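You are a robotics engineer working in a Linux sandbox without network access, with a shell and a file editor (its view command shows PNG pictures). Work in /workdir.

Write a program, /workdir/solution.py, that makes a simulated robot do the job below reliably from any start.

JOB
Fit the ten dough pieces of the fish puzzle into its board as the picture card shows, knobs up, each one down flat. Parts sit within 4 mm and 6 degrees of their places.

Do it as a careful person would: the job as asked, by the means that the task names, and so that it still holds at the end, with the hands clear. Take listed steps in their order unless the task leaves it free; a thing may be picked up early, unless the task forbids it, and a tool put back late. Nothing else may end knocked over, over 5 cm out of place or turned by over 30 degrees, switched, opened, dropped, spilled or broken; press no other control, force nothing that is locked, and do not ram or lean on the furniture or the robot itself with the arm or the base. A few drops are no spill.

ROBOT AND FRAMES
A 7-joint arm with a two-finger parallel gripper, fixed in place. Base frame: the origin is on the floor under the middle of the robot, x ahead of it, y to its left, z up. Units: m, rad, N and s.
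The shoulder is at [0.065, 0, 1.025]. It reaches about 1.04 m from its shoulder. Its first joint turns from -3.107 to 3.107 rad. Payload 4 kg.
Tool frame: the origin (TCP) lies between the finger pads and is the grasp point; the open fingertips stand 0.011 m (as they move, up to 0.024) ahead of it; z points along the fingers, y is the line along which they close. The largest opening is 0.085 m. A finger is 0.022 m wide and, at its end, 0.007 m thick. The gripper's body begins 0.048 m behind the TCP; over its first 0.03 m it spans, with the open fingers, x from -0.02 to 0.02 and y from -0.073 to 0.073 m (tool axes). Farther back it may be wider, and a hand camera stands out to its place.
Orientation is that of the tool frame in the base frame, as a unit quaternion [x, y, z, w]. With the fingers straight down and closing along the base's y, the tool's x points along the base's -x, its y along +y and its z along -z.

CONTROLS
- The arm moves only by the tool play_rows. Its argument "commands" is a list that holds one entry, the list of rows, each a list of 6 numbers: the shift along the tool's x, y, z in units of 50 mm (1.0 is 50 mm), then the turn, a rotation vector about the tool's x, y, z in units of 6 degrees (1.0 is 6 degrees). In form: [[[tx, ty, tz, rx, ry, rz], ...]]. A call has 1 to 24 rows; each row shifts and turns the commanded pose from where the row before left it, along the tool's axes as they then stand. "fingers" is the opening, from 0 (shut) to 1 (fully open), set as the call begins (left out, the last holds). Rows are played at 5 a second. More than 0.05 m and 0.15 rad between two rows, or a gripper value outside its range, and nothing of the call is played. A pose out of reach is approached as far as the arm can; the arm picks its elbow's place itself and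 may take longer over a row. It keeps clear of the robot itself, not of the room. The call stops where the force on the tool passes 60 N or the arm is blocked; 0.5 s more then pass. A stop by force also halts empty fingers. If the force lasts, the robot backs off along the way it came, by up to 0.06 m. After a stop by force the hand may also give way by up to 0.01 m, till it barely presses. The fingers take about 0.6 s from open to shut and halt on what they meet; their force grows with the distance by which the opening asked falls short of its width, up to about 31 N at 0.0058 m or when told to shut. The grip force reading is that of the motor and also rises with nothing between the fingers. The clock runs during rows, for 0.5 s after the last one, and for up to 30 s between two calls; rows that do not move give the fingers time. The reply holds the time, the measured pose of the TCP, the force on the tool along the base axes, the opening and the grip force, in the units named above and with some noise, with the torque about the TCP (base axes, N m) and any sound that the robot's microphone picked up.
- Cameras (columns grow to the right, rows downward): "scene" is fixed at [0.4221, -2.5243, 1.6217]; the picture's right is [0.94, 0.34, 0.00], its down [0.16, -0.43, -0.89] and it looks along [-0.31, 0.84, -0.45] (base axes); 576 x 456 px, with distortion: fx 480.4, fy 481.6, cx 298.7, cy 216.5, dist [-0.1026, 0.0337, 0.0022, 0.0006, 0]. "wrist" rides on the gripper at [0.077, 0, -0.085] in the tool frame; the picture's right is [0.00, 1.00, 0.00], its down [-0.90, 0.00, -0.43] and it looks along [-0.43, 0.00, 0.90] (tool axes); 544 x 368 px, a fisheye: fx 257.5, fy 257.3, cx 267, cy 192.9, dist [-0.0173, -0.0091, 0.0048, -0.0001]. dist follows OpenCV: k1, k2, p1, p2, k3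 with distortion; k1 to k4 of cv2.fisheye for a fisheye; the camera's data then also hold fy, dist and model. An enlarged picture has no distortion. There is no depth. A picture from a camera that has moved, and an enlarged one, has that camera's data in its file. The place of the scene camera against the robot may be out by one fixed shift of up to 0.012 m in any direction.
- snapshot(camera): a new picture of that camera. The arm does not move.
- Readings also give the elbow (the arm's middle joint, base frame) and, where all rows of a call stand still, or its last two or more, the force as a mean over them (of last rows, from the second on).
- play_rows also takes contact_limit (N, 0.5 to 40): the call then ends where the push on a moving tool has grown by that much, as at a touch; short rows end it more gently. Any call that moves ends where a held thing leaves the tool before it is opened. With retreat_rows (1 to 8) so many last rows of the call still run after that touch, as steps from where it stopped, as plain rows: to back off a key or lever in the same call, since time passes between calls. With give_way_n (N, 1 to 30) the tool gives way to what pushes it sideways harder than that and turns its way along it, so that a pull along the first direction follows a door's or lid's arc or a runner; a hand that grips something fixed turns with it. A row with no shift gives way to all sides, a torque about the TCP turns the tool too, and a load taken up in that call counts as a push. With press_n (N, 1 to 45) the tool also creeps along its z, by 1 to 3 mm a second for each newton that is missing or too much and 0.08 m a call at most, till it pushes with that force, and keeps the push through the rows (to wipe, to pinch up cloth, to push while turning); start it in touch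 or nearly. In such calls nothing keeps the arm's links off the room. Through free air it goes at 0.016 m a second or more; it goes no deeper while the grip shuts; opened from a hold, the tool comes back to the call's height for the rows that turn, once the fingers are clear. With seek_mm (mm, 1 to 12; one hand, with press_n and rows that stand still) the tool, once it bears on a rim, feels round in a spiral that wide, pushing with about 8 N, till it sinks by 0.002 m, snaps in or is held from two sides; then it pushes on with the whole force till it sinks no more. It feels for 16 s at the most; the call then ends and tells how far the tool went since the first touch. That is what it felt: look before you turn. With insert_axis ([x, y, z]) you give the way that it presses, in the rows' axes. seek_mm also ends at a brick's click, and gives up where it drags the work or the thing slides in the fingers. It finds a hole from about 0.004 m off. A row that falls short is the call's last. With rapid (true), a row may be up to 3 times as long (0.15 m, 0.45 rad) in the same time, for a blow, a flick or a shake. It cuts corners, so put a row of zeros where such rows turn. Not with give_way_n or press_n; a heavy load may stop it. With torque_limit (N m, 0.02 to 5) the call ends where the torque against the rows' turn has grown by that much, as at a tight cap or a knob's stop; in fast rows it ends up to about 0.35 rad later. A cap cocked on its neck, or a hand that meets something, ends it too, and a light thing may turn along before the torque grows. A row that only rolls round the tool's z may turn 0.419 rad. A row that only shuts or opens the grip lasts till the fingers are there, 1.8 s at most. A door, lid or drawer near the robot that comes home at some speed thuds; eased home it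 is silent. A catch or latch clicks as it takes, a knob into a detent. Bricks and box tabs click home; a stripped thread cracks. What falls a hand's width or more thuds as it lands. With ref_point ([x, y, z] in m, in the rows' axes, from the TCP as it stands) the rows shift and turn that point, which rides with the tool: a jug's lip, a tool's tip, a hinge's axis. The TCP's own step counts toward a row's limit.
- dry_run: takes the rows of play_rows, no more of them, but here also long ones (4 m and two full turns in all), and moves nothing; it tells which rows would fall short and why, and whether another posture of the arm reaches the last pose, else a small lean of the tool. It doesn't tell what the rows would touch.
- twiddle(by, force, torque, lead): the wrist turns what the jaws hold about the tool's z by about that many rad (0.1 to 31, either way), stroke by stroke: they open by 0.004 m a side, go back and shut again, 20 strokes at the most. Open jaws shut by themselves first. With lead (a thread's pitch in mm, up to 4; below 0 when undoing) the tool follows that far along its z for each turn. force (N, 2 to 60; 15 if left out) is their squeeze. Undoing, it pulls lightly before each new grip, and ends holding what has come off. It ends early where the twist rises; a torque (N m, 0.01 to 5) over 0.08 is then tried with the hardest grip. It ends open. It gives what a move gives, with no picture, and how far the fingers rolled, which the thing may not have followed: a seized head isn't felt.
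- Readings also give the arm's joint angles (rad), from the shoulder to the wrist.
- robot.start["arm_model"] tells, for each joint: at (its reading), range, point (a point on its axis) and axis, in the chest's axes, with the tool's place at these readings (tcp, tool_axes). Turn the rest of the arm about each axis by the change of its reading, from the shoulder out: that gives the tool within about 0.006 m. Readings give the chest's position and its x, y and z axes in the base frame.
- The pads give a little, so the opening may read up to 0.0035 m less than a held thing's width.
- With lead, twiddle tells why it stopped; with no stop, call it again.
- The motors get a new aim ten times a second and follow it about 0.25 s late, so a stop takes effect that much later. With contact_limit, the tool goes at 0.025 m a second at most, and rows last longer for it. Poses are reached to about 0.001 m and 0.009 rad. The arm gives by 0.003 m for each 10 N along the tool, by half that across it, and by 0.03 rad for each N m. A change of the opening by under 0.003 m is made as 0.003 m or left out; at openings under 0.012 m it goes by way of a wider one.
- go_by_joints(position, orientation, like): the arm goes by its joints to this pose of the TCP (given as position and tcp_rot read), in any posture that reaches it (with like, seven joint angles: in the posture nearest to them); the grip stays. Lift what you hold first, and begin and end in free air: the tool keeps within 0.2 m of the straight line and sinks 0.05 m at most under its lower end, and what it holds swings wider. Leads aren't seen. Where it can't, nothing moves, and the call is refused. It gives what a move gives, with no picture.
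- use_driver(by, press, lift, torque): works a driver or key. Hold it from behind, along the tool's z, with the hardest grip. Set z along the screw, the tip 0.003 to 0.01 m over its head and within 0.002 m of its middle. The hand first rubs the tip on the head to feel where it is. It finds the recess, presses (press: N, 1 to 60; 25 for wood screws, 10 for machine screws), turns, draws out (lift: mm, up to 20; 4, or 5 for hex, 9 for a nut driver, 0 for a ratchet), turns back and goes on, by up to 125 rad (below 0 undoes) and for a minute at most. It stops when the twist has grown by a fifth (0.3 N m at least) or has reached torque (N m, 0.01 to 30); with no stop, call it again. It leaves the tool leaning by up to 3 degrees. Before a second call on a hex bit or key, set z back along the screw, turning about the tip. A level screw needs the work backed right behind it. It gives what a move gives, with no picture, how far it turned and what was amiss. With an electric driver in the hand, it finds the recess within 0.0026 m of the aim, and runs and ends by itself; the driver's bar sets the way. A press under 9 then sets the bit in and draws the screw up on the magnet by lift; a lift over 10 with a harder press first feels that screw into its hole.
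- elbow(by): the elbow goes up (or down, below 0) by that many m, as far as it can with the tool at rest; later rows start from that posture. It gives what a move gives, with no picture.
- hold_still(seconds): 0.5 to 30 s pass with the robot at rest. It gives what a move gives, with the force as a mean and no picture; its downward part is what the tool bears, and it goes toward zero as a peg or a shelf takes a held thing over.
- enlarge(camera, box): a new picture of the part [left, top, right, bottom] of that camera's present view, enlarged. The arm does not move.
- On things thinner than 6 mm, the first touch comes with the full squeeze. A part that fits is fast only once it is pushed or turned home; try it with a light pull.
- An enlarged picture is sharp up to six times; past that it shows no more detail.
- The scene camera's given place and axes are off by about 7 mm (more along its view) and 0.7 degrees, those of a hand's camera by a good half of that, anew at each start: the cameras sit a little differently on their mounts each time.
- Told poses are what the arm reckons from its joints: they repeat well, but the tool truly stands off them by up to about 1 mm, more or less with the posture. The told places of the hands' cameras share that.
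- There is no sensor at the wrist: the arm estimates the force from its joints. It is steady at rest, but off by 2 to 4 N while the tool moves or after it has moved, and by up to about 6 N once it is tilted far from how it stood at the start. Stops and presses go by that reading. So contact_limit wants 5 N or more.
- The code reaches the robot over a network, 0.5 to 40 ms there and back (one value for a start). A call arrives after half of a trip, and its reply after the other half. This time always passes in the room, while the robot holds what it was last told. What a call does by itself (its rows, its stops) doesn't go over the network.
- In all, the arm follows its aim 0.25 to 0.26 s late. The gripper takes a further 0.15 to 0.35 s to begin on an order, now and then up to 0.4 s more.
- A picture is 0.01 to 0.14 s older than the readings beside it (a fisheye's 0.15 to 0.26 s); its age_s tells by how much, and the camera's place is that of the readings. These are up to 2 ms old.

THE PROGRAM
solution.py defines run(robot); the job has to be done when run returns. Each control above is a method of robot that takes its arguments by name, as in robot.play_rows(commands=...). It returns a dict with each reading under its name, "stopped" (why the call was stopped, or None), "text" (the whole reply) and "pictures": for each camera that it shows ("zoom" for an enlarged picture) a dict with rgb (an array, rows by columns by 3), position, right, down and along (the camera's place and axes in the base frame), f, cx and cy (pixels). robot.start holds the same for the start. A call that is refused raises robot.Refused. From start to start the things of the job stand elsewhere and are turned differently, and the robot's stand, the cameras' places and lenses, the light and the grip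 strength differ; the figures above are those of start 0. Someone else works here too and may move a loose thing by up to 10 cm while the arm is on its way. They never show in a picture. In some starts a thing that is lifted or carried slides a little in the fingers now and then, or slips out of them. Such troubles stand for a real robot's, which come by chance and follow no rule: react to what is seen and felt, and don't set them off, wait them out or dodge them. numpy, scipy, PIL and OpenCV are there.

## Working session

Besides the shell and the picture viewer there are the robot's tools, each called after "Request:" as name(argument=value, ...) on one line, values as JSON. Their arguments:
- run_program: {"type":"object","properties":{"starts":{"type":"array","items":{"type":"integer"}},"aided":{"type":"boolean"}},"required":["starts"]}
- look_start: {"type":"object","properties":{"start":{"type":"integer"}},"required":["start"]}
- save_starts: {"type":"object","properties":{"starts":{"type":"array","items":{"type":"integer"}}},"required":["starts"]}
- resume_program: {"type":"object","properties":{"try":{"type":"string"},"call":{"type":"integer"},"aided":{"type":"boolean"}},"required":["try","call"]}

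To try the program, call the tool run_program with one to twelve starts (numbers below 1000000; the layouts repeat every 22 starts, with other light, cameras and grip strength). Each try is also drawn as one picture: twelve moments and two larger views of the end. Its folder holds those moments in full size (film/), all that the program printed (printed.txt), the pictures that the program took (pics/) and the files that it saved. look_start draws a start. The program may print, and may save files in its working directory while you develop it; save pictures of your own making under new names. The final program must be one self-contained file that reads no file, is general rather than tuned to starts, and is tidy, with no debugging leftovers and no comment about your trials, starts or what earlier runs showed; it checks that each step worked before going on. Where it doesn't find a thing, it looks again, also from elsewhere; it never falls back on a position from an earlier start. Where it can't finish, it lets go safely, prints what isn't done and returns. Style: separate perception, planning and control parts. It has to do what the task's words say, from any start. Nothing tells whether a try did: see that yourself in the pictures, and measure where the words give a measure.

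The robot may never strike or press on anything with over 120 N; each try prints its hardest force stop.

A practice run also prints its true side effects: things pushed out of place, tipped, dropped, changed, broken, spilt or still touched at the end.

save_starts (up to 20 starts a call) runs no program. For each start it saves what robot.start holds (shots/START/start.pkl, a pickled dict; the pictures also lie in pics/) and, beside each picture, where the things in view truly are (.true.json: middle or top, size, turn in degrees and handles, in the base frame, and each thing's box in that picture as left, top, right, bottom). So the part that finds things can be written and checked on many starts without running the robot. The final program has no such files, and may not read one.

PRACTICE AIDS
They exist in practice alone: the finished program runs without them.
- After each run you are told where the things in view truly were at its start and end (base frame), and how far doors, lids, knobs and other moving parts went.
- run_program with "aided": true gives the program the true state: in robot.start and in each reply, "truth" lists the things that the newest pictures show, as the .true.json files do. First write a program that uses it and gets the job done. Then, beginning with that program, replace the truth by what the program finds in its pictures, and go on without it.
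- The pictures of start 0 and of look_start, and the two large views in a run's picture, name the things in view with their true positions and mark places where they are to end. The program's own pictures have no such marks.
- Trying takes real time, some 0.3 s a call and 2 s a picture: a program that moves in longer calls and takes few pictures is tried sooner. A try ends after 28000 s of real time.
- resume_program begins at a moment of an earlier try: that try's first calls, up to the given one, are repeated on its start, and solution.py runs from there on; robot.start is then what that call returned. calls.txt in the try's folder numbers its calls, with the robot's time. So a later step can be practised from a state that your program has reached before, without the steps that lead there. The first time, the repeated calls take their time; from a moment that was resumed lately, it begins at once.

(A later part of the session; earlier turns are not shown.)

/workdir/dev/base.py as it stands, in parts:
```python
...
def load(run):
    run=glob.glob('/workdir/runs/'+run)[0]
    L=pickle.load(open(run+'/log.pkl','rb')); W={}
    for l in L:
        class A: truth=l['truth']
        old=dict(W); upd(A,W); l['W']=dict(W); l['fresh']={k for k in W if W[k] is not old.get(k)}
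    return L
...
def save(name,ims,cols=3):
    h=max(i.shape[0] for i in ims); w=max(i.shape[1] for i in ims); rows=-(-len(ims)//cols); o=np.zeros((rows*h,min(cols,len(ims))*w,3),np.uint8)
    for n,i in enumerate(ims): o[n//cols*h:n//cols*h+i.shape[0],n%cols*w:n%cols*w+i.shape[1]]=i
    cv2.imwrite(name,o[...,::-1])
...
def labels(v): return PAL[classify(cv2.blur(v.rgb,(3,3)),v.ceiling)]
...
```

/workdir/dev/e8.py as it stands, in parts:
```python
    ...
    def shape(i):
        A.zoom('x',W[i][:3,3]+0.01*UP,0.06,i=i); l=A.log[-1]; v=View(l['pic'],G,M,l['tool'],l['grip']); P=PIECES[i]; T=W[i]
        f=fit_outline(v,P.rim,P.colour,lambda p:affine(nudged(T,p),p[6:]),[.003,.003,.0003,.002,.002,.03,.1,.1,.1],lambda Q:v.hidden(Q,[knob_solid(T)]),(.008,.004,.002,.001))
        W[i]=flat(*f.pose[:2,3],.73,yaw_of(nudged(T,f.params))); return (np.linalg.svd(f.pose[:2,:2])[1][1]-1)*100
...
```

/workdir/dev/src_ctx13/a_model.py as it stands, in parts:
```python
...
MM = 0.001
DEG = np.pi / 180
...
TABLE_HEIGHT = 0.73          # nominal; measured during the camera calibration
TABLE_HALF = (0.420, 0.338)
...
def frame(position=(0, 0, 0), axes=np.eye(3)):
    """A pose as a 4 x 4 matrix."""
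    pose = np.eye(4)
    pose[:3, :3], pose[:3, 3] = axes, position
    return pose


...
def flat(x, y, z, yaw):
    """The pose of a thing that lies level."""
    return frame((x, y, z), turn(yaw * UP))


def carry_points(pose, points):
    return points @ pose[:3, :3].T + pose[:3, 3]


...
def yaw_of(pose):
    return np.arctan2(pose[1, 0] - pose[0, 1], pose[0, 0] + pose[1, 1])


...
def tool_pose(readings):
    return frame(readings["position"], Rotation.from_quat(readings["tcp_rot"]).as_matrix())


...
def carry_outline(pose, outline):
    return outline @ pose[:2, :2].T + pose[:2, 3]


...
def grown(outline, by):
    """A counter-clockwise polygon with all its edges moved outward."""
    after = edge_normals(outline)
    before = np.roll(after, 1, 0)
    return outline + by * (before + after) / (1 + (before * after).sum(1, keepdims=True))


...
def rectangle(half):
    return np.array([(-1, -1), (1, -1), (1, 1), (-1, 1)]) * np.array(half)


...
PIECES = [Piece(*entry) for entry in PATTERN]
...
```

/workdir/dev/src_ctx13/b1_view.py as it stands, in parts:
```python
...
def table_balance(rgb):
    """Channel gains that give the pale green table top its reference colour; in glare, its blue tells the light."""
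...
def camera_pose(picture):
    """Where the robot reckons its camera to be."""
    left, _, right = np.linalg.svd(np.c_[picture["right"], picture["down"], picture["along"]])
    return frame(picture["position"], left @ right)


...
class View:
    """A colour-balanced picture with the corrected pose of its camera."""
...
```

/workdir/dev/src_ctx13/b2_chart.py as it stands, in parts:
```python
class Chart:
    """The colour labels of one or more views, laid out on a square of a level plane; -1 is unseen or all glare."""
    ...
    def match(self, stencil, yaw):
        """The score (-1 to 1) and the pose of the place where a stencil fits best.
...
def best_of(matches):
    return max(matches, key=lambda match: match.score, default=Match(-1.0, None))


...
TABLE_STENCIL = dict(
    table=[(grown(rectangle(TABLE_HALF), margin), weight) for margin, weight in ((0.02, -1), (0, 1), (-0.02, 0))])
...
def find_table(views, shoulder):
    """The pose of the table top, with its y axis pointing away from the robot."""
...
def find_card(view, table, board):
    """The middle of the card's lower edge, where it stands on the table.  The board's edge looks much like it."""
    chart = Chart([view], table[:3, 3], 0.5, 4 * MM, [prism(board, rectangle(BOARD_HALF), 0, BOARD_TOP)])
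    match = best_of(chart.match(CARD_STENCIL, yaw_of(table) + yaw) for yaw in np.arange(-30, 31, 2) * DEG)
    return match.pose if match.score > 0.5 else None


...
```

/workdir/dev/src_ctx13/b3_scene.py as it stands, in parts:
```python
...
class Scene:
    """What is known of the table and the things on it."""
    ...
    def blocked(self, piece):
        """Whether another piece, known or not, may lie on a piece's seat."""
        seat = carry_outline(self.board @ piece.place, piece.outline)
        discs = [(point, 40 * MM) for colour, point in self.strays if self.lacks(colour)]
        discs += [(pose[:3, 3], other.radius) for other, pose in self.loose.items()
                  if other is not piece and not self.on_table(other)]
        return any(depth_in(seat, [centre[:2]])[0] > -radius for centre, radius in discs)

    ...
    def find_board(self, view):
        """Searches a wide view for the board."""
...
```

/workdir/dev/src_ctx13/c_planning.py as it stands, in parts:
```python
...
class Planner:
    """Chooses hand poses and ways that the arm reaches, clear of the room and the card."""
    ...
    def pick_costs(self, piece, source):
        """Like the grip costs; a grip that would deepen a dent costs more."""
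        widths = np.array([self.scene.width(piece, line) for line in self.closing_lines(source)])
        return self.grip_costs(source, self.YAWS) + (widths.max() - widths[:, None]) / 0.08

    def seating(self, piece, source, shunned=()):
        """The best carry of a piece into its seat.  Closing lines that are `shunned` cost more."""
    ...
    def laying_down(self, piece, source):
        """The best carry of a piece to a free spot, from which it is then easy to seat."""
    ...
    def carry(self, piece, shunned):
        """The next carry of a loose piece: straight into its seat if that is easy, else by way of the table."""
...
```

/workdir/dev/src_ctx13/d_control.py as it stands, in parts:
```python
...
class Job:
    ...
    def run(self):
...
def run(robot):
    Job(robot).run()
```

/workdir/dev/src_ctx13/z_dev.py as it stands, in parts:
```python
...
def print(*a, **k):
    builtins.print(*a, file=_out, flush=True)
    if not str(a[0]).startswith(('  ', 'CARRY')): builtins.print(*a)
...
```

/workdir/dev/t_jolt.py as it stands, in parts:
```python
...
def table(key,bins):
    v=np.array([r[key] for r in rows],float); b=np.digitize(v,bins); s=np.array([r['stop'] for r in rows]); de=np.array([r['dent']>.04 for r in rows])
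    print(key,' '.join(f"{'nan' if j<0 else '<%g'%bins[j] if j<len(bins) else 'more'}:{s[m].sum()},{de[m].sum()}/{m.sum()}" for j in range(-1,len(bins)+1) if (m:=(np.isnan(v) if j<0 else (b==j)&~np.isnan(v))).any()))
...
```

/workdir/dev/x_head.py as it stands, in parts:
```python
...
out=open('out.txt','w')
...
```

```bash
cd /workdir && sed -n 1,175p src/b1_view.py
```

```text
# ======================================================================
# Perception
# ======================================================================

# The colour of each surface in the same light, to which all pictures are balanced.
SURFACES = dict(
    table=(160, 180, 140), white=(220, 215, 185), wood=(216, 173, 107), yellow=(212, 174, 27), orange=(214, 114, 22),
    red=(177, 38, 43), pink=(217, 96, 110), green=(53, 139, 50), blue=(29, 111, 161), purple=(109, 66, 125))
LABEL = {name: number for number, name in enumerate(SURFACES)}
BURNT = 247    # above it, a channel of a picture may truly be any brighter


def chroma(rgb):
    rgb = rgb + np.float32(7)
    return rgb / rgb.sum(-1, keepdims=True)


def classify(rgb, ceiling):
    """The label of the surface whose colour is nearest, whatever the brightness.

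    Channels over the `ceiling` are filled in for each surface, by the light that the other
    channels ask for; the farther that is from the usual light, the less the surface counts.
    """
    surfaces = np.float32(list(SURFACES.values()))
    shades = chroma(surfaces)
    labels = (chroma(rgb) @ shades.T - (shades ** 2).sum(1) / 2).argmax(-1)
    glaring = (rgb > ceiling).any(-1)
    rgb = rgb[glaring][:, None]
    sound = rgb <= ceiling
    light = ((rgb * sound).sum(-1) + 1) / ((surfaces * sound).sum(-1) + 1)
    filled = np.where(sound, rgb, np.maximum(rgb, light[..., None] * surfaces))
    labels[glaring] = (((chroma(filled) - shades) ** 2).sum(-1) + (0.1 * np.log(light)) ** 2).argmin(-1)
    return labels


def table_balance(rgb):
    """Channel gains that give the pale green table top its reference colour; in glare, its blue tells the light."""
    pixels = cv2.blur(rgb, (5, 5)).reshape(-1, 3)[::3].astype(float)
    glaring = pixels[(pixels[:, 1] > BURNT) & (pixels[:, 2] < BURNT)]
    lit = pixels.sum(1) > 0.4 * np.percentile(pixels.sum(1), 90)
    pixels = pixels[lit & (pixels.max(1) < BURNT)]
    red, green, blue = (pixels / pixels.sum(1, keepdims=True)).T
    greenness = green - (red + blue) / 2
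    pale = (abs(red - blue) < 0.16) & (greenness < 0.12)
    table = pixels[pale & (abs(greenness - np.percentile(greenness[pale], 94)) < 0.012)]
    colour = np.median(table, 0)
    return SURFACES["table"] / colour * colour[2] / np.percentile(np.r_[table, glaring][:, 2], 85)


def camera_pose(picture):
    """Where the robot reckons its camera to be."""
    left, _, right = np.linalg.svd(np.c_[picture["right"], picture["down"], picture["along"]])
    return frame(picture["position"], left @ right)


def project(lens, pose, points):
    """Pixels of base-frame points, for a fisheye or an enlarged picture."""
    x, y, z = np.moveaxis((points - pose[:3, 3]) @ pose[:3, :3], -1, 0)
    if lens.get("model") == "fisheye":
        radius = np.hypot(x, y) + 1e-12
        angle = np.minimum(np.arctan2(radius, z), 1.5)
        scale = angle * np.polyval([*lens["dist"][::-1], 1], angle ** 2) / radius
    else:
        scale = 1 / np.maximum(z, 1e-6)
    return np.stack([lens["cx"] + lens["f"] * scale * x,
                     lens["cy"] + lens.get("fy", lens["f"]) * scale * y], -1)


def prism(pose, outline, bottom, top):
    """The bounding planes, in the base frame, of a convex outline drawn up between two heights."""
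    normals = edge_normals(outline)
    planes = np.r_[np.c_[normals, np.zeros(len(normals)), -(normals * outline).sum(1)],
                   [(0, 0, 1, -top), (0, 0, -1, bottom)]]
    return planes @ np.linalg.inv(pose)


def piece_solids(piece, pose):
    """What a piece hides; not the upper edge of a neighbour that lies level with it."""
    return [prism(pose, grown(piece.outline, 0.5 * MM), 0, PIECE_TOP - MM), knob_solid(pose)]


def knob_solid(pose):
    return prism(pose, rectangle((KNOB_RADIUS, KNOB_RADIUS)), PIECE_TOP, KNOB_TOP)


def hand_solids(tool, opening):
    """What the hand hides: the palm, and each finger's tip, backing and links, as outlines in (y, z)."""
    y = opening / 2 - 0.7 * MM
    tip = FINGERTIP + 0.3 * MM - 2 * opening ** 2
    parts = (
        (11.5 * MM, [(y, tip - 0.040), (y + 0.0085, tip - 0.040), (y + 0.0085, tip), (y, tip)]),
        (8 * MM, [(y + 0.003, tip - 0.06), (y + 0.0205, tip - 0.06), (y + 0.016, tip - 0.0135),
                  (y + 0.012, tip - 0.0085), (y + 0.003, tip - 0.0085)]),
        (14 * MM, [(y + 0.003, -0.09), (0.075, -0.09), (0.068, -0.05), (y + 0.022, tip - 0.040),
                   (y + 0.003, tip - 0.037)]))
    solids = [prism(tool, rectangle((0.022, 0.06)), -0.12, -0.053)]
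    for side in (1, -1):
        axes = frame(axes=np.array([(0, 0, side), (side, 0, 0), (0, 1, 0)]))
        solids += [prism(tool @ axes, np.array(outline), -half, half) for half, outline in parts]
    return solids


class View:
    """A colour-balanced picture with the corrected pose of its camera."""

    def __init__(self, picture, gains, told, mount, tool, opening):
        self.lens = picture
        self.rgb, self.ceiling = picture["rgb"] * np.float32(gains), BURNT * np.float32(gains)
        self.told = told
        self.pose = told @ mount
        self.eye = self.pose[:3, 3]
        self.tool = tool
        self.hand = hand_solids(tool, opening)

    def pixels(self, points):
        return project(self.lens, self.pose, points)

    def inside(self, pixels):
        height, width = self.rgb.shape[:2]
        u, v = np.moveaxis(pixels, -1, 0)
        within = (u > 1) & (v > 1) & (u < width - 2) & (v < height - 2)
        if self.lens.get("model") == "fisheye":
            within &= np.hypot(u - self.lens["cx"], v - self.lens["cy"]) < 0.98 * self.lens["f"]
        return within

    def sample(self, pixels):
        return cv2.remap(self.rgb, pixels.astype(np.float32), None, cv2.INTER_LINEAR,
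                         borderMode=cv2.BORDER_REPLICATE)

    def hidden(self, points, solids=()):
        """Which points lie behind the hand or one of the convex solids."""
        behind = np.zeros(len(points), bool)
        for planes in [*self.hand, *solids]:
            depth = points @ planes[:, :3].T + planes[:, 3]
            rate = (self.eye - points) @ planes[:, :3].T
            crossing = -depth / np.where(abs(rate) < 1e-12, 1e-12, rate)
            enter = np.where(rate < 0, crossing, 0).max(1)
            leave = np.where(rate >= 0, crossing, 1).min(1)
            behind |= np.maximum(enter, 0) < np.minimum(leave, 1)
        return behind

    def sunken(self, points, board):
        """Which points lie behind the board."""
        inverse = np.linalg.inv(board)
        local, eye = carry_points(inverse, points), carry_points(inverse, self.eye)
        share = (BOARD_TOP + 0.5 * MM - local[:, 2]) / (eye[2] - local[:, 2])
        exits = (local + share[:, None] * (eye - local))[:, :2]
        return (share > 0.01) & (abs(exits) < BOARD_HALF).all(1) & (depth_in(RECESS, exits) < 0.3 * MM)


def find_edges(view, centres, outward, colour, reach, grain):
    """Where a colour ends along lines in a picture.

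    The lines run through `centres` along `outward`, `reach` pixels either way; `grain` is
    the pixels to a millimetre.  Returns the offsets along the lines and which of them are good.
    """
    step = max(0.5, 0.12 * grain)
    side = int(max(2.5, 0.9 * grain) / step)
    half = int(reach / step) + 2 * side
    offsets = np.arange(-half, half + 1) * step
    lines = centres[:, None] + offsets[:, None] * outward[:, None]
    along = 0.5 * grain * outward[:, None, ::-1] * (1, -1)
    rgb = sum(view.sample(lines + shift * along) for shift in (-1, 0, 1)) / 3
    own = classify(rgb, view.ceiling) == LABEL[colour]

    # The rough place is where most of the colour lies inside and least outside.
    score = np.cumsum(np.where(own, 1.0, -1.0), 1) - 0.2 * abs(offsets) / step
    rough = score[:, 2 * side:-2 * side].argmax(1) + 2 * side
    rows = np.arange(len(rough))[:, None]
    strip = rough[:, None] + np.arange(-2 * side, 2 * side + 1)
    rgb, own = rgb[rows, strip], own[rows, strip]
    good = (own[:, :2 * side].mean(1) > 0.6) & (own[:, 2 * side + 1:].mean(1) < 0.4)
    good &= view.inside(lines[rows, strip]).all(1)
```

```bash
cd /workdir && python - <<'E'
import cv2,numpy as np
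d='runs/088_start106/pics/'
ims=[cv2.imread(d+f'{n:03d}_wrist.png') for n in (1,11,16,64,86,95,102,260,488)]
cv2.imwrite('/tmp/v.png',np.vstack([np.hstack(ims[i:i+3]) for i in (0,3,6)]))
E
```

```text
(no output)
```

View /tmp/v.png

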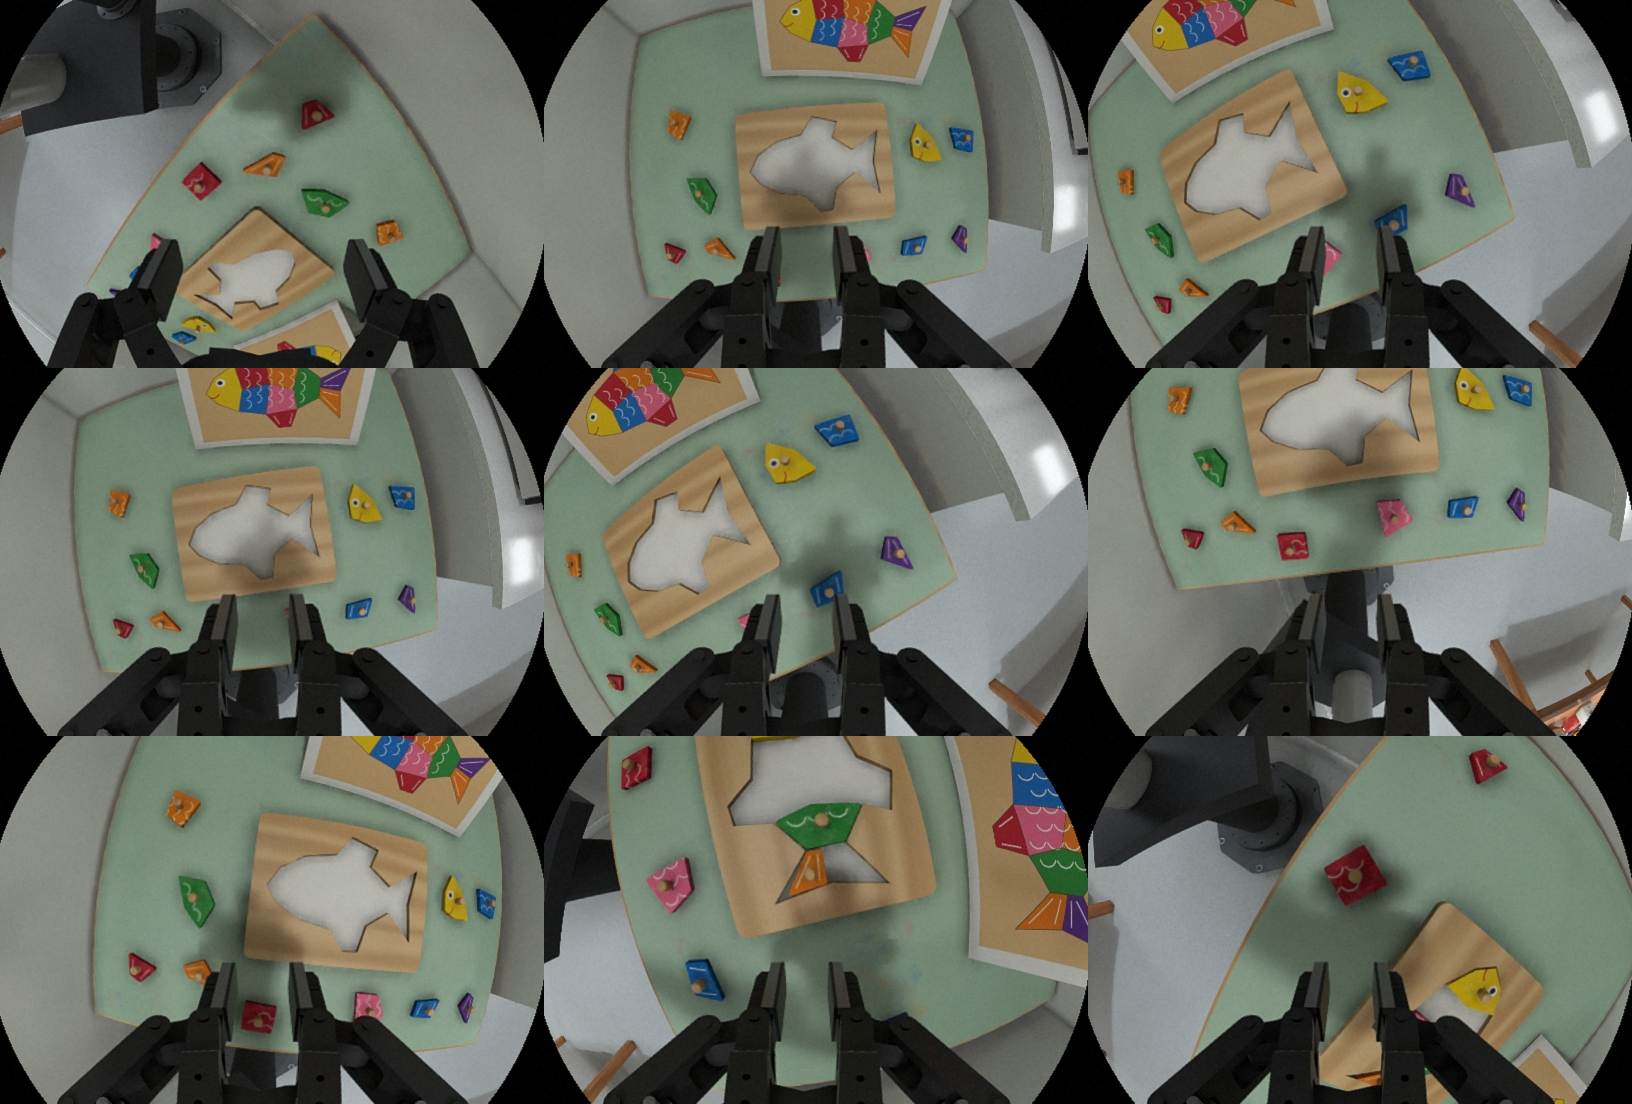

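```bash
cd /workdir && sed -n 255,317p src/b1_view.py; ls runs/088_start106/pics | grep png | tail -40 | tr '\n' ' '; ls shots | head -3; python - <<'E'
print(106%22, [s for s in range(1000,1120) if s%22==106%22])
E
```

```text
        for slack in (4, 2, 1.4, 1, 1):
            weights = 1 / (1 + (miss / (slack * tolerance)) ** 2) ** 2 / noise ** 2
            information = (slopes.T * weights) @ slopes + np.diag(spread ** -2)
            params = params - np.linalg.solve(information, slopes.T @ (weights * miss) + params / spread ** 2)
            miss = misses(params)
    pose = build(params)
    length, extra = (sum(trace.agreeing(pose) for trace in group) for group in (outlines, others))
    support = length / sum(trace.expected for trace in outlines)
    return Fit(pose, params, np.linalg.inv(information), support, length, extra)


def solve_mount(views, fits):
    """The correction of the camera's mount and the board's pose that make several fits agree.

    Also returns how well they do, in units of the expected error.
    """
    arm_error = np.diag([0.3 * MM] * 3 + [0.001] * 3) ** 2
    weights = [np.linalg.cholesky(np.linalg.inv(fit.covariance + arm_error)).T for fit in fits]
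    seen = [np.linalg.inv(view.pose) @ fit.pose for view, fit in zip(views, fits)]

    def errors(x):
        mount, board = nudged(np.eye(4), x[:6]), flat(*x[6:])
        misfits = [weight @ difference(view.told @ mount @ pose, board)
                   for view, pose, weight in zip(views, seen, weights)]
        return np.r_[np.concatenate(misfits), x[:3] / (4 * MM), x[3:6] / 0.007, (x[8] - TABLE_HEIGHT) / (2 * MM)]

    first = fits[0].pose
    solution = least_squares(errors, np.r_[np.zeros(6), first[:3, 3], yaw_of(first)], x_scale=MM)
    return nudged(np.eye(4), solution.x[:6]), flat(*solution.x[6:]), np.sqrt(np.mean(solution.fun ** 2))


class Camera:
    """Takes the wrist pictures.  It holds the colour balance and the correction of the mount."""

    def __init__(self, robot, readings):
        self.robot, self.readings = robot, readings
        self.lens = robot.start["pictures"]["wrist"]
        self.in_tool = np.linalg.inv(tool_pose(robot.start)) @ camera_pose(self.lens)
        self.gains = np.ones(3)
        self.mount = np.eye(4)

    def view(self, picture):
        """The tool's axes are told most finely with the picture; its place is the one that the arm goes by."""
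        readings = self.readings()
        tool = frame(readings["position"], camera_pose(picture)[:3, :3] @ self.in_tool[:3, :3].T)
        return View(picture, self.gains, tool @ self.in_tool, self.mount, tool, readings["grip_width"])

    def wide(self, rebalance=False):
        picture = self.robot.snapshot(camera="wrist")["pictures"]["wrist"]
        if rebalance:
            self.gains = table_balance(picture["rgb"])
        return self.view(picture)

    def close(self, tool, point, radius):
        """An enlarged view of a level disc."""
        angles = np.linspace(0, 2 * np.pi, 16)
        circle = point + radius * np.c_[np.cos(angles), np.sin(angles), np.zeros(16)]
        pixels = project(self.lens, tool @ self.in_tool @ self.mount, circle)
        size = np.array(self.lens["rgb"].shape[1::-1])
        low = np.clip(pixels.min(0), 0, size - 24)
        high = np.clip(pixels.max(0), low + 24, size)
        reply = self.robot.enlarge(camera="wrist", box=[int(side) for side in (*low, *high)])
        return self.view(reply["pictures"]["zoom"])
535_zoom.png 540_zoom.png 549_zoom.png 552_zoom.png 556_zoom.png 566_zoom.png 574_zoom.png 575_zoom.png 576_zoom.png 577_zoom.png 578_zoom.png 579_zoom.png 580_zoom.png 581_zoom.png 582_zoom.png 583_zoom.png 589_zoom.png 595_zoom.png 596_zoom.png 597_zoom.png 598_zoom.png 599_zoom.png 600_zoom.png 601_zoom.png 602_zoom.png 603_zoom.png 604_zoom.png 609_zoom.png 614_zoom.png 615_zoom.png 616_zoom.png 617_zoom.png 618_zoom.png 619_zoom.png 620_zoom.png 621_zoom.png 622_zoom.png 623_zoom.png 628_zoom.png 634_zoom.png 0
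1
10
18 [1008, 1030, 1052, 1074, 1096, 1118]
```

```bash
cd /workdir && cat > dev/t106.py <<'E'
exec(open('/workdir/dev/base.py').read())
import json
d='/workdir/runs/088_start106/pics/'
def pic(n,kind='wrist'):
    p=json.load(open(d+f'{n:03d}_{kind}.json')); p['rgb']=cv2.imread(d+f'{n:03d}_{kind}.png')[...,::-1].copy(); return p
st=pickle.load(open('/workdir/shots/1008/start.pkl','rb'))
in_tool=np.linalg.inv(tool_pose(st))@camera_pose(st['pictures']['wrist'])
g=table_balance(pic(11)['rgb'])
def view(n,kind='wrist'):
    p=pic(n,kind); c=camera_pose(p); return View(p,g,c,np.eye(4),c@np.linalg.inv(in_tool),0.028)
sc=Scene(); pl=Planner(st,sc,in_tool)
vs=[view(11),view(16)]
sc.table=find_table(vs,pl.shoulder); print(sc.table[:3,3],yaw_of(sc.table)/DEG)
sc.find_board(vs[0]); print(sc.board[:3,3],yaw_of(sc.board)/DEG)
sc.card=find_card(vs[0],sc.table,sc.board); print(sc.card[:3,3],yaw_of(sc.card)/DEG)
fin=PIECES[9]; mid=(fin.outline.min(0)+fin.outline.max(0))/2
P=flat(0.173,0.491,0.73,-76*DEG)@frame(np.r_[-mid,0]); sc.loose[fin]=P
print('table local',carry_points(np.linalg.inv(sc.table),P[:3,3]))
print('pick finite',np.isfinite(pl.pick_costs(fin,P)).sum())
print('seating',pl.seating(fin,P).cost); ld=pl.laying_down(fin,P); print('lay',ld and ld.cost)
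for p in PIECES[:9]: sc.seated[p]=p.place
print(pl.carry(fin,[]), sc.blocked(fin))
E
python dev/t106.py
```

```text
[0.66 0.45 0.73] -135.0
   find board 0.8 0.97 547
[0.52 0.38 0.73] -44.184608002084005
[0.7  0.71 0.73] -131.0
table local [ 0.32 -0.37  0.  ]
pick finite 173
seating 0.6688785421977751
lay 1.0499202279655562
Carry(cost=0.6688785421977751, start=Stance(point=array([0.17, 0.49, 0.76]), yaw=-3.839724354387525, tilt=0.13962634015954636, bank=0.0), end=Stance(point=array([0.48, 0.32, 0.76]), yaw=-3.2844410112112343, tilt=0.13962634015954636, bank=0.0), stopover=None) False
```

```bash
cd /workdir && cat >> dev/t106.py <<'E'
def chart_im(views,poses):
    ch=Chart(views,np.r_[views[0].eye[:2],TABLE_HEIGHT],0.8,8*MM); im=np.where(ch.labels[...,None]<0,0,PAL[ch.labels]).astype(np.uint8); im=cv2.resize(im,None,fx=3,fy=3,interpolation=0)
    for pose,c in poses:
        q=(carry_outline(pose,rectangle(TABLE_HALF))-ch.points[0,0,:2])/ch.cell*3+1
        cv2.polylines(im,[np.int32(q)],True,c,1)
    sco=[(round(float(ch.match(TABLE_STENCIL,y*DEG).score),2)) for y in range(0,180,15)]; print(sco)
    return im[::-1]
g0=table_balance(pic(1)['rgb']); p=pic(1); c=camera_pose(p); v0=View(p,g0,c,np.eye(4),c@np.linalg.inv(in_tool),0.085)
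ims=[]
for vv in ([v0],vs[:1],vs):
    t=find_table(vv,pl.shoulder); print(t[:3,3],yaw_of(t)/DEG); ims.append(chart_im(vv,[(t,(255,0,0))]))
save('/tmp/v.png',ims)
E
python dev/t106.py | tail -6
```

```text
[0.56 0.43 0.73] -45.00000000000002
[0.12, 0.09, 0.12, 0.44, 0.08, 0.07, 0.14, 0.09, 0.12, 0.48, 0.1, 0.07]
[0.53 0.42 0.73] -49.500000000000014
[0.09, 0.1, 0.13, 0.31, 0.1, 0.08, 0.14, 0.1, 0.12, 0.3, 0.11, 0.09]
[0.66 0.45 0.73] -135.0
[0.11, 0.11, 0.13, 0.35, 0.1, 0.08, 0.14, 0.11, 0.12, 0.34, 0.1, 0.09]
```

View /tmp/v.png

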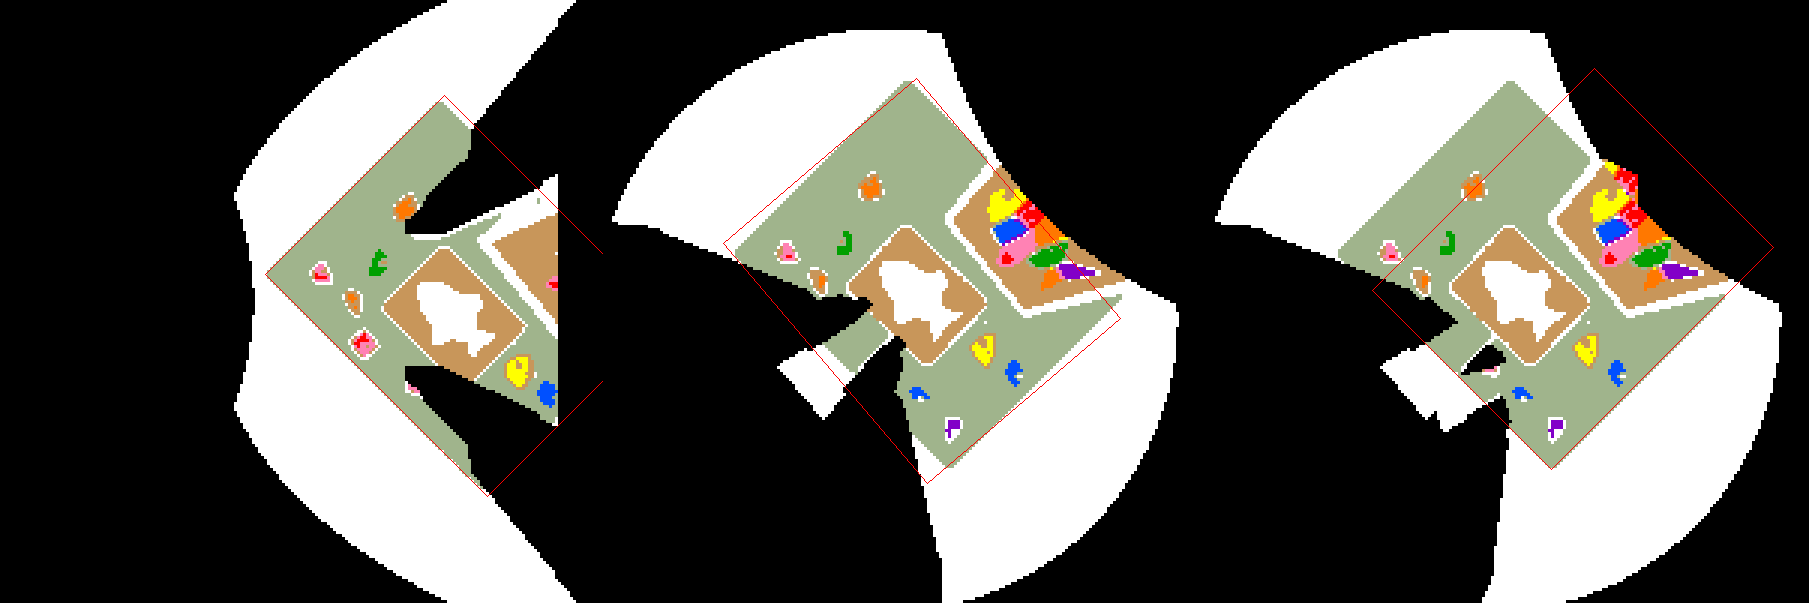

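```bash
cd /workdir && cat > dev/t_tablesize.py <<'E'
exec(open('/workdir/dev/base.py').read())
import json,os,re
from multiprocessing import Pool
st=pickle.load(open('/workdir/shots/1008/start.pkl','rb'))
in_tool=np.linalg.inv(tool_pose(st))@camera_pose(st['pictures']['wrist'])
def wide_views(run):
    d=run+'/pics/'; out=[]
    fs=sorted(glob.glob(d+'*_wrist.json'),key=lambda f:int(os.path.basename(f).split('_')[0]))
    def pic(f):
        p=json.load(open(f)); p['rgb']=cv2.imread(f[:-4]+'png')[...,::-1].copy(); return p
    ps=[pic(f) for f in fs[1:8]]
    g=table_balance(ps[1]['rgb'])
    for k,p in enumerate(ps):
        c=camera_pose(p); out.append(View(p,g if k else table_balance(p['rgb']),c,np.eye(4),c@np.linalg.inv(in_tool),0.028 if k else 0.085))
    return out
def one(run):
    try: vs=wide_views(run)
    except Exception as e: return run,None
    ch=Chart(vs[1:]+vs[:1],np.array([0.5,0.4,TABLE_HEIGHT]),0.8,4*MM)
    m=cv2.morphologyEx(np.uint8(ch.labels==0),cv2.MORPH_OPEN,np.ones((3,3)))
    n,num,s,_=cv2.connectedComponentsWithStats(m); k=1+s[1:,4].argmax()
    (x,y),(a,b),ang=cv2.minAreaRect(np.float32(ch.points[num==k][:,:2]*1000))
    if a<b: a,b,ang=b,a,ang+90
    t=find_table(vs[1:3],np.array([0.065,0,1.025])); ang=(ang+90)%180-90
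    return run,(round(x),round(y),round(a+4),round(b+4),round(ang,1),np.round([t[0,3]*1e3-x,t[1,3]*1e3-y,(yaw_of(t)/DEG-ang+90)%180-90]).tolist())
if __name__=='__main__':
    runs=sorted(glob.glob('/workdir/runs/08[2458]_*'))
    with Pool(8) as P: R=P.map(one,runs)
    for r,v in sorted(R,key=lambda e:int(e[0].split('start')[1])%22): print(r.split('/')[-1],int(r.split('start')[1])%22,v)
E
nproc; python dev/t_tablesize.py
```

```text
2
082_start88 0 (479, 507, 830, 674, -45.0, [7.0, 5.0, -0.0])
088_start110 0 (475, 506, 839, 678, -44.8, [2.0, -1.0, -0.0])
082_start89 1 (487, 507, 853, 697, -45.0, [-5.0, 0.0, -0.0])
088_start111 1 (487, 501, 850, 694, -45.0, [0.0, 1.0, -0.0])
085_start90 2 (586, 478, 844, 686, -45.2, [2.0, -2.0, 0.0])
088_start112 2 (581, 457, 819, 663, -45.0, [22.0, 2.0, -0.0])
085_start91 3 (483, 507, 847, 686, -45.0, [-4.0, -3.0, -0.0])
085_start92 4 (548, 439, 853, 691, -45.3, [-3.0, -6.0, 0.0])
085_start93 5 (450, 470, 851, 690, -44.6, [5.0, 2.0, -0.0])
085_start94 6 (514, 462, 832, 672, -45.5, [4.0, 9.0, 0.0])
085_start95 7 (554, 434, 858, 694, -45.0, [-6.0, 3.0, -0.0])
085_start96 8 (546, 437, 840, 680, -44.5, [6.0, 2.0, -0.0])
085_start97 9 (440, 468, 836, 677, -45.0, [4.0, 6.0, -0.0])
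085_start98 10 (602, 474, 864, 728, -45.0, [-12.0, -13.0, -0.0])
085_start99 11 (627, 497, 844, 677, -45.0, [9.0, 8.0, -0.0])
082_start78 12 (655, 465, 827, 672, -45.0, [11.0, 6.0, -0.0])
085_start100 12 (658, 470, 841, 683, -45.0, [2.0, -1.0, -0.0])
082_start79 13 (625, 505, 836, 686, -45.0, [5.0, -1.0, -0.0])
088_start101 13 (621, 505, 847, 684, -44.8, [5.0, 7.0, -0.0])
082_start80 14 (446, 470, 844, 683, -44.6, [1.0, 2.0, -0.0])
088_start102 14 (448, 474, 838, 680, -44.5, [-0.0, 0.0, -0.0])
082_start81 15 (553, 512, 838, 678, -44.6, [0.0, 3.0, -0.0])
088_start103 15 (548, 506, 850, 691, -45.0, [-2.0, 0.0, -0.0])
082_start82 16 (514, 398, 830, 673, -45.4, [-3.0, -2.0, 0.0])
088_start104 16 (519, 403, 841, 680, -45.0, [1.0, 4.0, -0.0])
082_start83 17 (482, 504, 844, 686, -45.0, [-3.0, -1.0, -0.0])
088_start105 17 (483, 497, 833, 677, -45.0, [12.0, -0.0, -0.0])
082_start84 18 (551, 431, 831, 673, -45.3, [9.0, -0.0, 0.0])
085_start84 18 (552, 430, 832, 673, -45.3, [4.0, 5.0, 0.0])
088_start106 18 (547, 433, 827, 672, -45.0, [113.0, 16.0, -90.0])
082_start85 19 (588, 234, 1161, 909, -44.4, [-35.0, 193.0, -1.0])
084_start85 19 (582, 285, 1338, 915, -52.8, [-30.0, 141.0, 8.0])
088_start107 19 (558, 430, 853, 688, -45.0, [-2.0, -2.0, -0.0])
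082_start86 20 (627, 425, 844, 677, -45.0, [1.0, 6.0, -0.0])
088_start108 20 (625, 434, 842, 685, -44.6, [6.0, 9.0, -0.0])
082_start87 21 (520, 398, 838, 680, -45.0, [2.0, 1.0, -0.0])
088_start109 21 (509, 399, 833, 677, -45.0, [-2.0, 8.0, -0.0])
```

```bash
cd /workdir && ls runs | sed 's/_start.*//' | uniq -c | tail -32 | tr '\n' ' '; cat > dev/t_table2.py <<'E'
exec(open('/workdir/dev/t_tablesize.py').read().split('def one')[0])
def charts(run):
    try: vs=wide_views(run)
    except Exception as e: return []
    out=[]
    for tag,vv in (('first',vs[:1]),('one',vs[1:2]),('two',vs[1:3])):
        out.append((run.split('/')[-1],int(run.split('start')[1]),tag,Chart(vv,np.r_[vv[0].eye[:2],TABLE_HEIGHT],0.8,8*MM)))
    return out
def shot(s):
    st=pickle.load(open(f'/workdir/shots/{s}/start.pkl','rb')); p=st['pictures']['wrist']; c=camera_pose(p)
    v=View(p,table_balance(p['rgb']),c,np.eye(4),tool_pose(st),0.085)
    return [('shot',s,'first',Chart([v],np.r_[v.eye[:2],TABLE_HEIGHT],0.8,8*MM))]
if __name__=='__main__':
    runs={}
    for r in sorted(glob.glob('/workdir/runs/0[5-8]*_start*')):
        if os.path.exists(r+'/pics/001_wrist.json') and open(r+'/calls.txt').readline().split()[-1]=='snapshot': runs[r.split('start')[1]]=r
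    with Pool(2) as P: R=sum(P.map(charts,runs.values()),[])+sum(P.map(shot,range(1000,1120)),[])
    pickle.dump([(a,b,c,ch.labels.astype(np.int8),ch.points[0,0].copy()) for a,b,c,ch in R],open('/workdir/dev/table_charts.pkl','wb')); print(len(runs),len(R))
E
time python dev/t_table2.py
```

```text
     11 051       1 052       1 053       8 054       4 055       4 056       1 057       1 058       1 059       2 060       1 061       1 062      12 063       1 064       3 065       3 066       6 067       3 068       1 069       4 070      12 071      10 072      12 073       3 080       1 081      12 082       2 083       1 084      12 085       1 086       4 087      12 088 39 237
real	0m6.482s
user	0m11.388s
sys	0m0.835s
```

```bash
cd /workdir && cat > dev/t_table3.py <<'E'
exec(open('/workdir/dev/base.py').read())
from multiprocessing import Pool
TRUE={0:(477,506),1:(487,504),2:(586,472),3:(483,507),4:(548,439),5:(450,470),6:(514,462),7:(554,434),8:(546,437),9:(440,468),10:(595,465),11:(627,497),12:(657,468),13:(623,505),14:(447,472),15:(550,509),16:(517,400),17:(483,500),18:(551,431),19:(558,430),20:(626,430),21:(515,399)}
R=pickle.load(open('/workdir/dev/table_charts.pkl','rb'))
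def mk(labels,p0):
    ch=Chart.__new__(Chart); ch.cell=8*MM; ch.labels=labels.astype(int); s=np.arange(labels.shape[0])*ch.cell
    x,y=np.meshgrid(p0[0]+s,p0[1]+s); ch.points=np.stack([x,y,np.full_like(x,p0[2])],-1); return ch
def st(rings): return dict(table=[(grown(rectangle(TABLE_HALF),m),w) for m,w in rings])
V={'old':((0.02,-1),(0,1),(-0.02,0)),
   'w40':((0.04,-1),(0,1),(-0.04,0)),
   'w60':((0.06,-1),(0,1),(-0.06,0)),
   'w80':((0.08,-1),(0,1),(-0.08,0)),
   'w60z':((0.06,-1),(0.006,0),(-0.006,1),(-0.06,0)),
   'w100':((0.1,-1),(0,1),(-0.1,0)),
   }
def one(r):
    run,s,tag,labels,p0=r; ch=mk(labels,p0); out={}; t=np.array(TRUE[s%22])*MM
    for k,rings in V.items():
        S=st(rings); ms=[(ch.match(S,y*DEG),y) for y in np.r_[np.arange(0,180,7.5),132,133.5,136.5,138]]
        good=[m for m,y in ms if abs(y-135)<8 and np.linalg.norm(m.pose[:2,3]-t)<0.05]; bad=[m for m,y in ms if not(abs(y-135)<8 and np.linalg.norm(m.pose[:2,3]-t)<0.05)]
        b,y=max(ms,key=lambda e:e[0].score)
        out[k]=(b.score,best_of(good).score-best_of(bad).score,np.linalg.norm(b.pose[:2,3]-t)*1e3,y-135)
    return out
if __name__=='__main__':
    with Pool(2) as P: O=P.map(one,R)
    for tag in ('first','one','two'):
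        for k in V:
            A=np.array([o[k] for o,r in zip(O,R) if r[2]==tag]); names=[r[1] for r in R if r[2]==tag]
            w=A[:,1].argsort()[:3]
            print(tag,k,len(A),'score min %.2f'%A[:,0].min(),'wrong',(A[:,1]<=0).sum(),'margins',[(names[i],round(A[i,1],2)) for i in w],'err med %.0f max %.0f'%(np.median(A[:,2]),A[:,2].max()),'yaw max',abs(A[:,3]).max())
E
time python dev/t_table3.py
```

```text
first old 159 score min 0.18 wrong 43 margins [(1046, -1.25), (1009, -0.05), (1104, -0.05)] err med 11 max 121 yaw max 90.0
first w40 159 score min 0.19 wrong 42 margins [(1046, -1.28), (112, -0.05), (1104, -0.05)] err med 11 max 121 yaw max 90.0
first w60 159 score min 0.19 wrong 46 margins [(1046, -1.27), (1097, -0.05), (1119, -0.04)] err med 12 max 604 yaw max 90.0
first w80 159 score min 0.18 wrong 46 margins [(1079, -1.29), (1046, -1.27), (92, -0.08)] err med 13 max 586 yaw max 90.0
first w60z 159 score min 0.20 wrong 44 margins [(1046, -1.28), (1097, -0.05), (1111, -0.04)] err med 13 max 609 yaw max 90.0
first w100 159 score min 0.18 wrong 49 margins [(1035, -1.3), (1079, -1.3), (92, -1.29)] err med 13 max 586 yaw max 90.0
one old 39 score min 0.31 wrong 1 margins [(106, -0.01), (62, 0.06), (112, 0.06)] err med 6 max 111 yaw max 90.0
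one w40 39 score min 0.39 wrong 0 margins [(106, 0.11), (112, 0.12), (88, 0.15)] err med 6 max 22 yaw max 1.5
one w60 39 score min 0.35 wrong 0 margins [(85, 0.12), (88, 0.12), (38, 0.16)] err med 6 max 22 yaw max 1.5
one w80 39 score min 0.33 wrong 0 margins [(85, 0.09), (88, 0.1), (38, 0.12)] err med 6 max 22 yaw max 1.5
one w60z 39 score min 0.38 wrong 0 margins [(88, 0.12), (85, 0.13), (83, 0.15)] err med 5 max 16 yaw max 1.5
one w100 39 score min 0.30 wrong 0 margins [(85, 0.05), (105, 0.09), (83, 0.12)] err med 6 max 22 yaw max 1.5
two old 39 score min 0.35 wrong 1 margins [(106, -0.01), (62, 0.06), (112, 0.06)] err med 7 max 111 yaw max 90.0
two w40 39 score min 0.43 wrong 0 margins [(106, 0.11), (112, 0.12), (62, 0.15)] err med 6 max 22 yaw max 3.0
two w60 39 score min 0.39 wrong 0 margins [(85, 0.13), (112, 0.17), (88, 0.17)] err med 6 max 22 yaw max 1.5
two w80 39 score min 0.36 wrong 0 margins [(85, 0.1), (112, 0.14), (88, 0.18)] err med 7 max 22 yaw max 1.5
two w60z 39 score min 0.42 wrong 0 margins [(85, 0.14), (112, 0.19), (88, 0.2)] err med 5 max 16 yaw max 1.5
two w100 39 score min 0.33 wrong 0 margins [(85, 0.08), (112, 0.12), (88, 0.15)] err med 7 max 22 yaw max 1.5
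real	1m6.742s
user	2m9.749s
sys	0m0.441s
```

```bash
cd /workdir && python - <<'E'
exec(open('/workdir/dev/t106.py').read().split('sc=Scene()')[0])
import os
sc=Scene(); pl=Planner(st,sc,in_tool); vs=[view(11),view(16)]
t1=find_table(vs[:1],pl.shoulder); t2=find_table(vs,pl.shoulder)
sc.table=t1; sc.find_board(vs[0])
for t in (t1,t2):
    c=find_card(vs[0],t,sc.board); print('card',c[:3,3],yaw_of(c)/DEG)
print([ (n,os.path.exists(d+f'{n:03d}_zoom.png')) for n in range(64,125) if os.path.exists(d+f'{n:03d}_zoom.png') or os.path.exists(d+f'{n:03d}_wrist.png')])
ims=[]
for n in range(64,125):
    if os.path.exists(d+f'{n:03d}_zoom.png'):
        p=pic(n,'zoom'); c=camera_pose(p); q=c[:3,3]+c[:3,:3]@np.array([(p['rgb'].shape[1]/2-p['cx'])/p['f'],(p['rgb'].shape[0]/2-p['cy'])/p['f'],1]); q=c[:3,3]+(q-c[:3,3])*(0.742-c[2,3])/(q[2]-c[2,3])
        im=cv2.resize(p['rgb'],(200,170)); cv2.putText(im,f'{n} {q[0]:.2f} {q[1]:.2f}',(2,14),0,0.5,(255,255,255),1); ims.append(im)
save('/tmp/v.png',ims,7)
E
```

```text
   find board 0.8 0.97 547
card [0.7  0.45 0.73] -49.500000000000014
card [0.7  0.71 0.73] -131.0
[(64, False), (65, True), (66, True), (67, True), (68, True), (69, True), (71, True), (72, True), (73, True), (74, True), (75, True), (76, True), (77, True), (78, True), (79, True), (80, True), (81, True), (86, False), (87, True), (88, True), (89, True), (90, True), (95, False), (96, True), (97, True), (102, False), (103, True), (109, True), (117, True)]
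```

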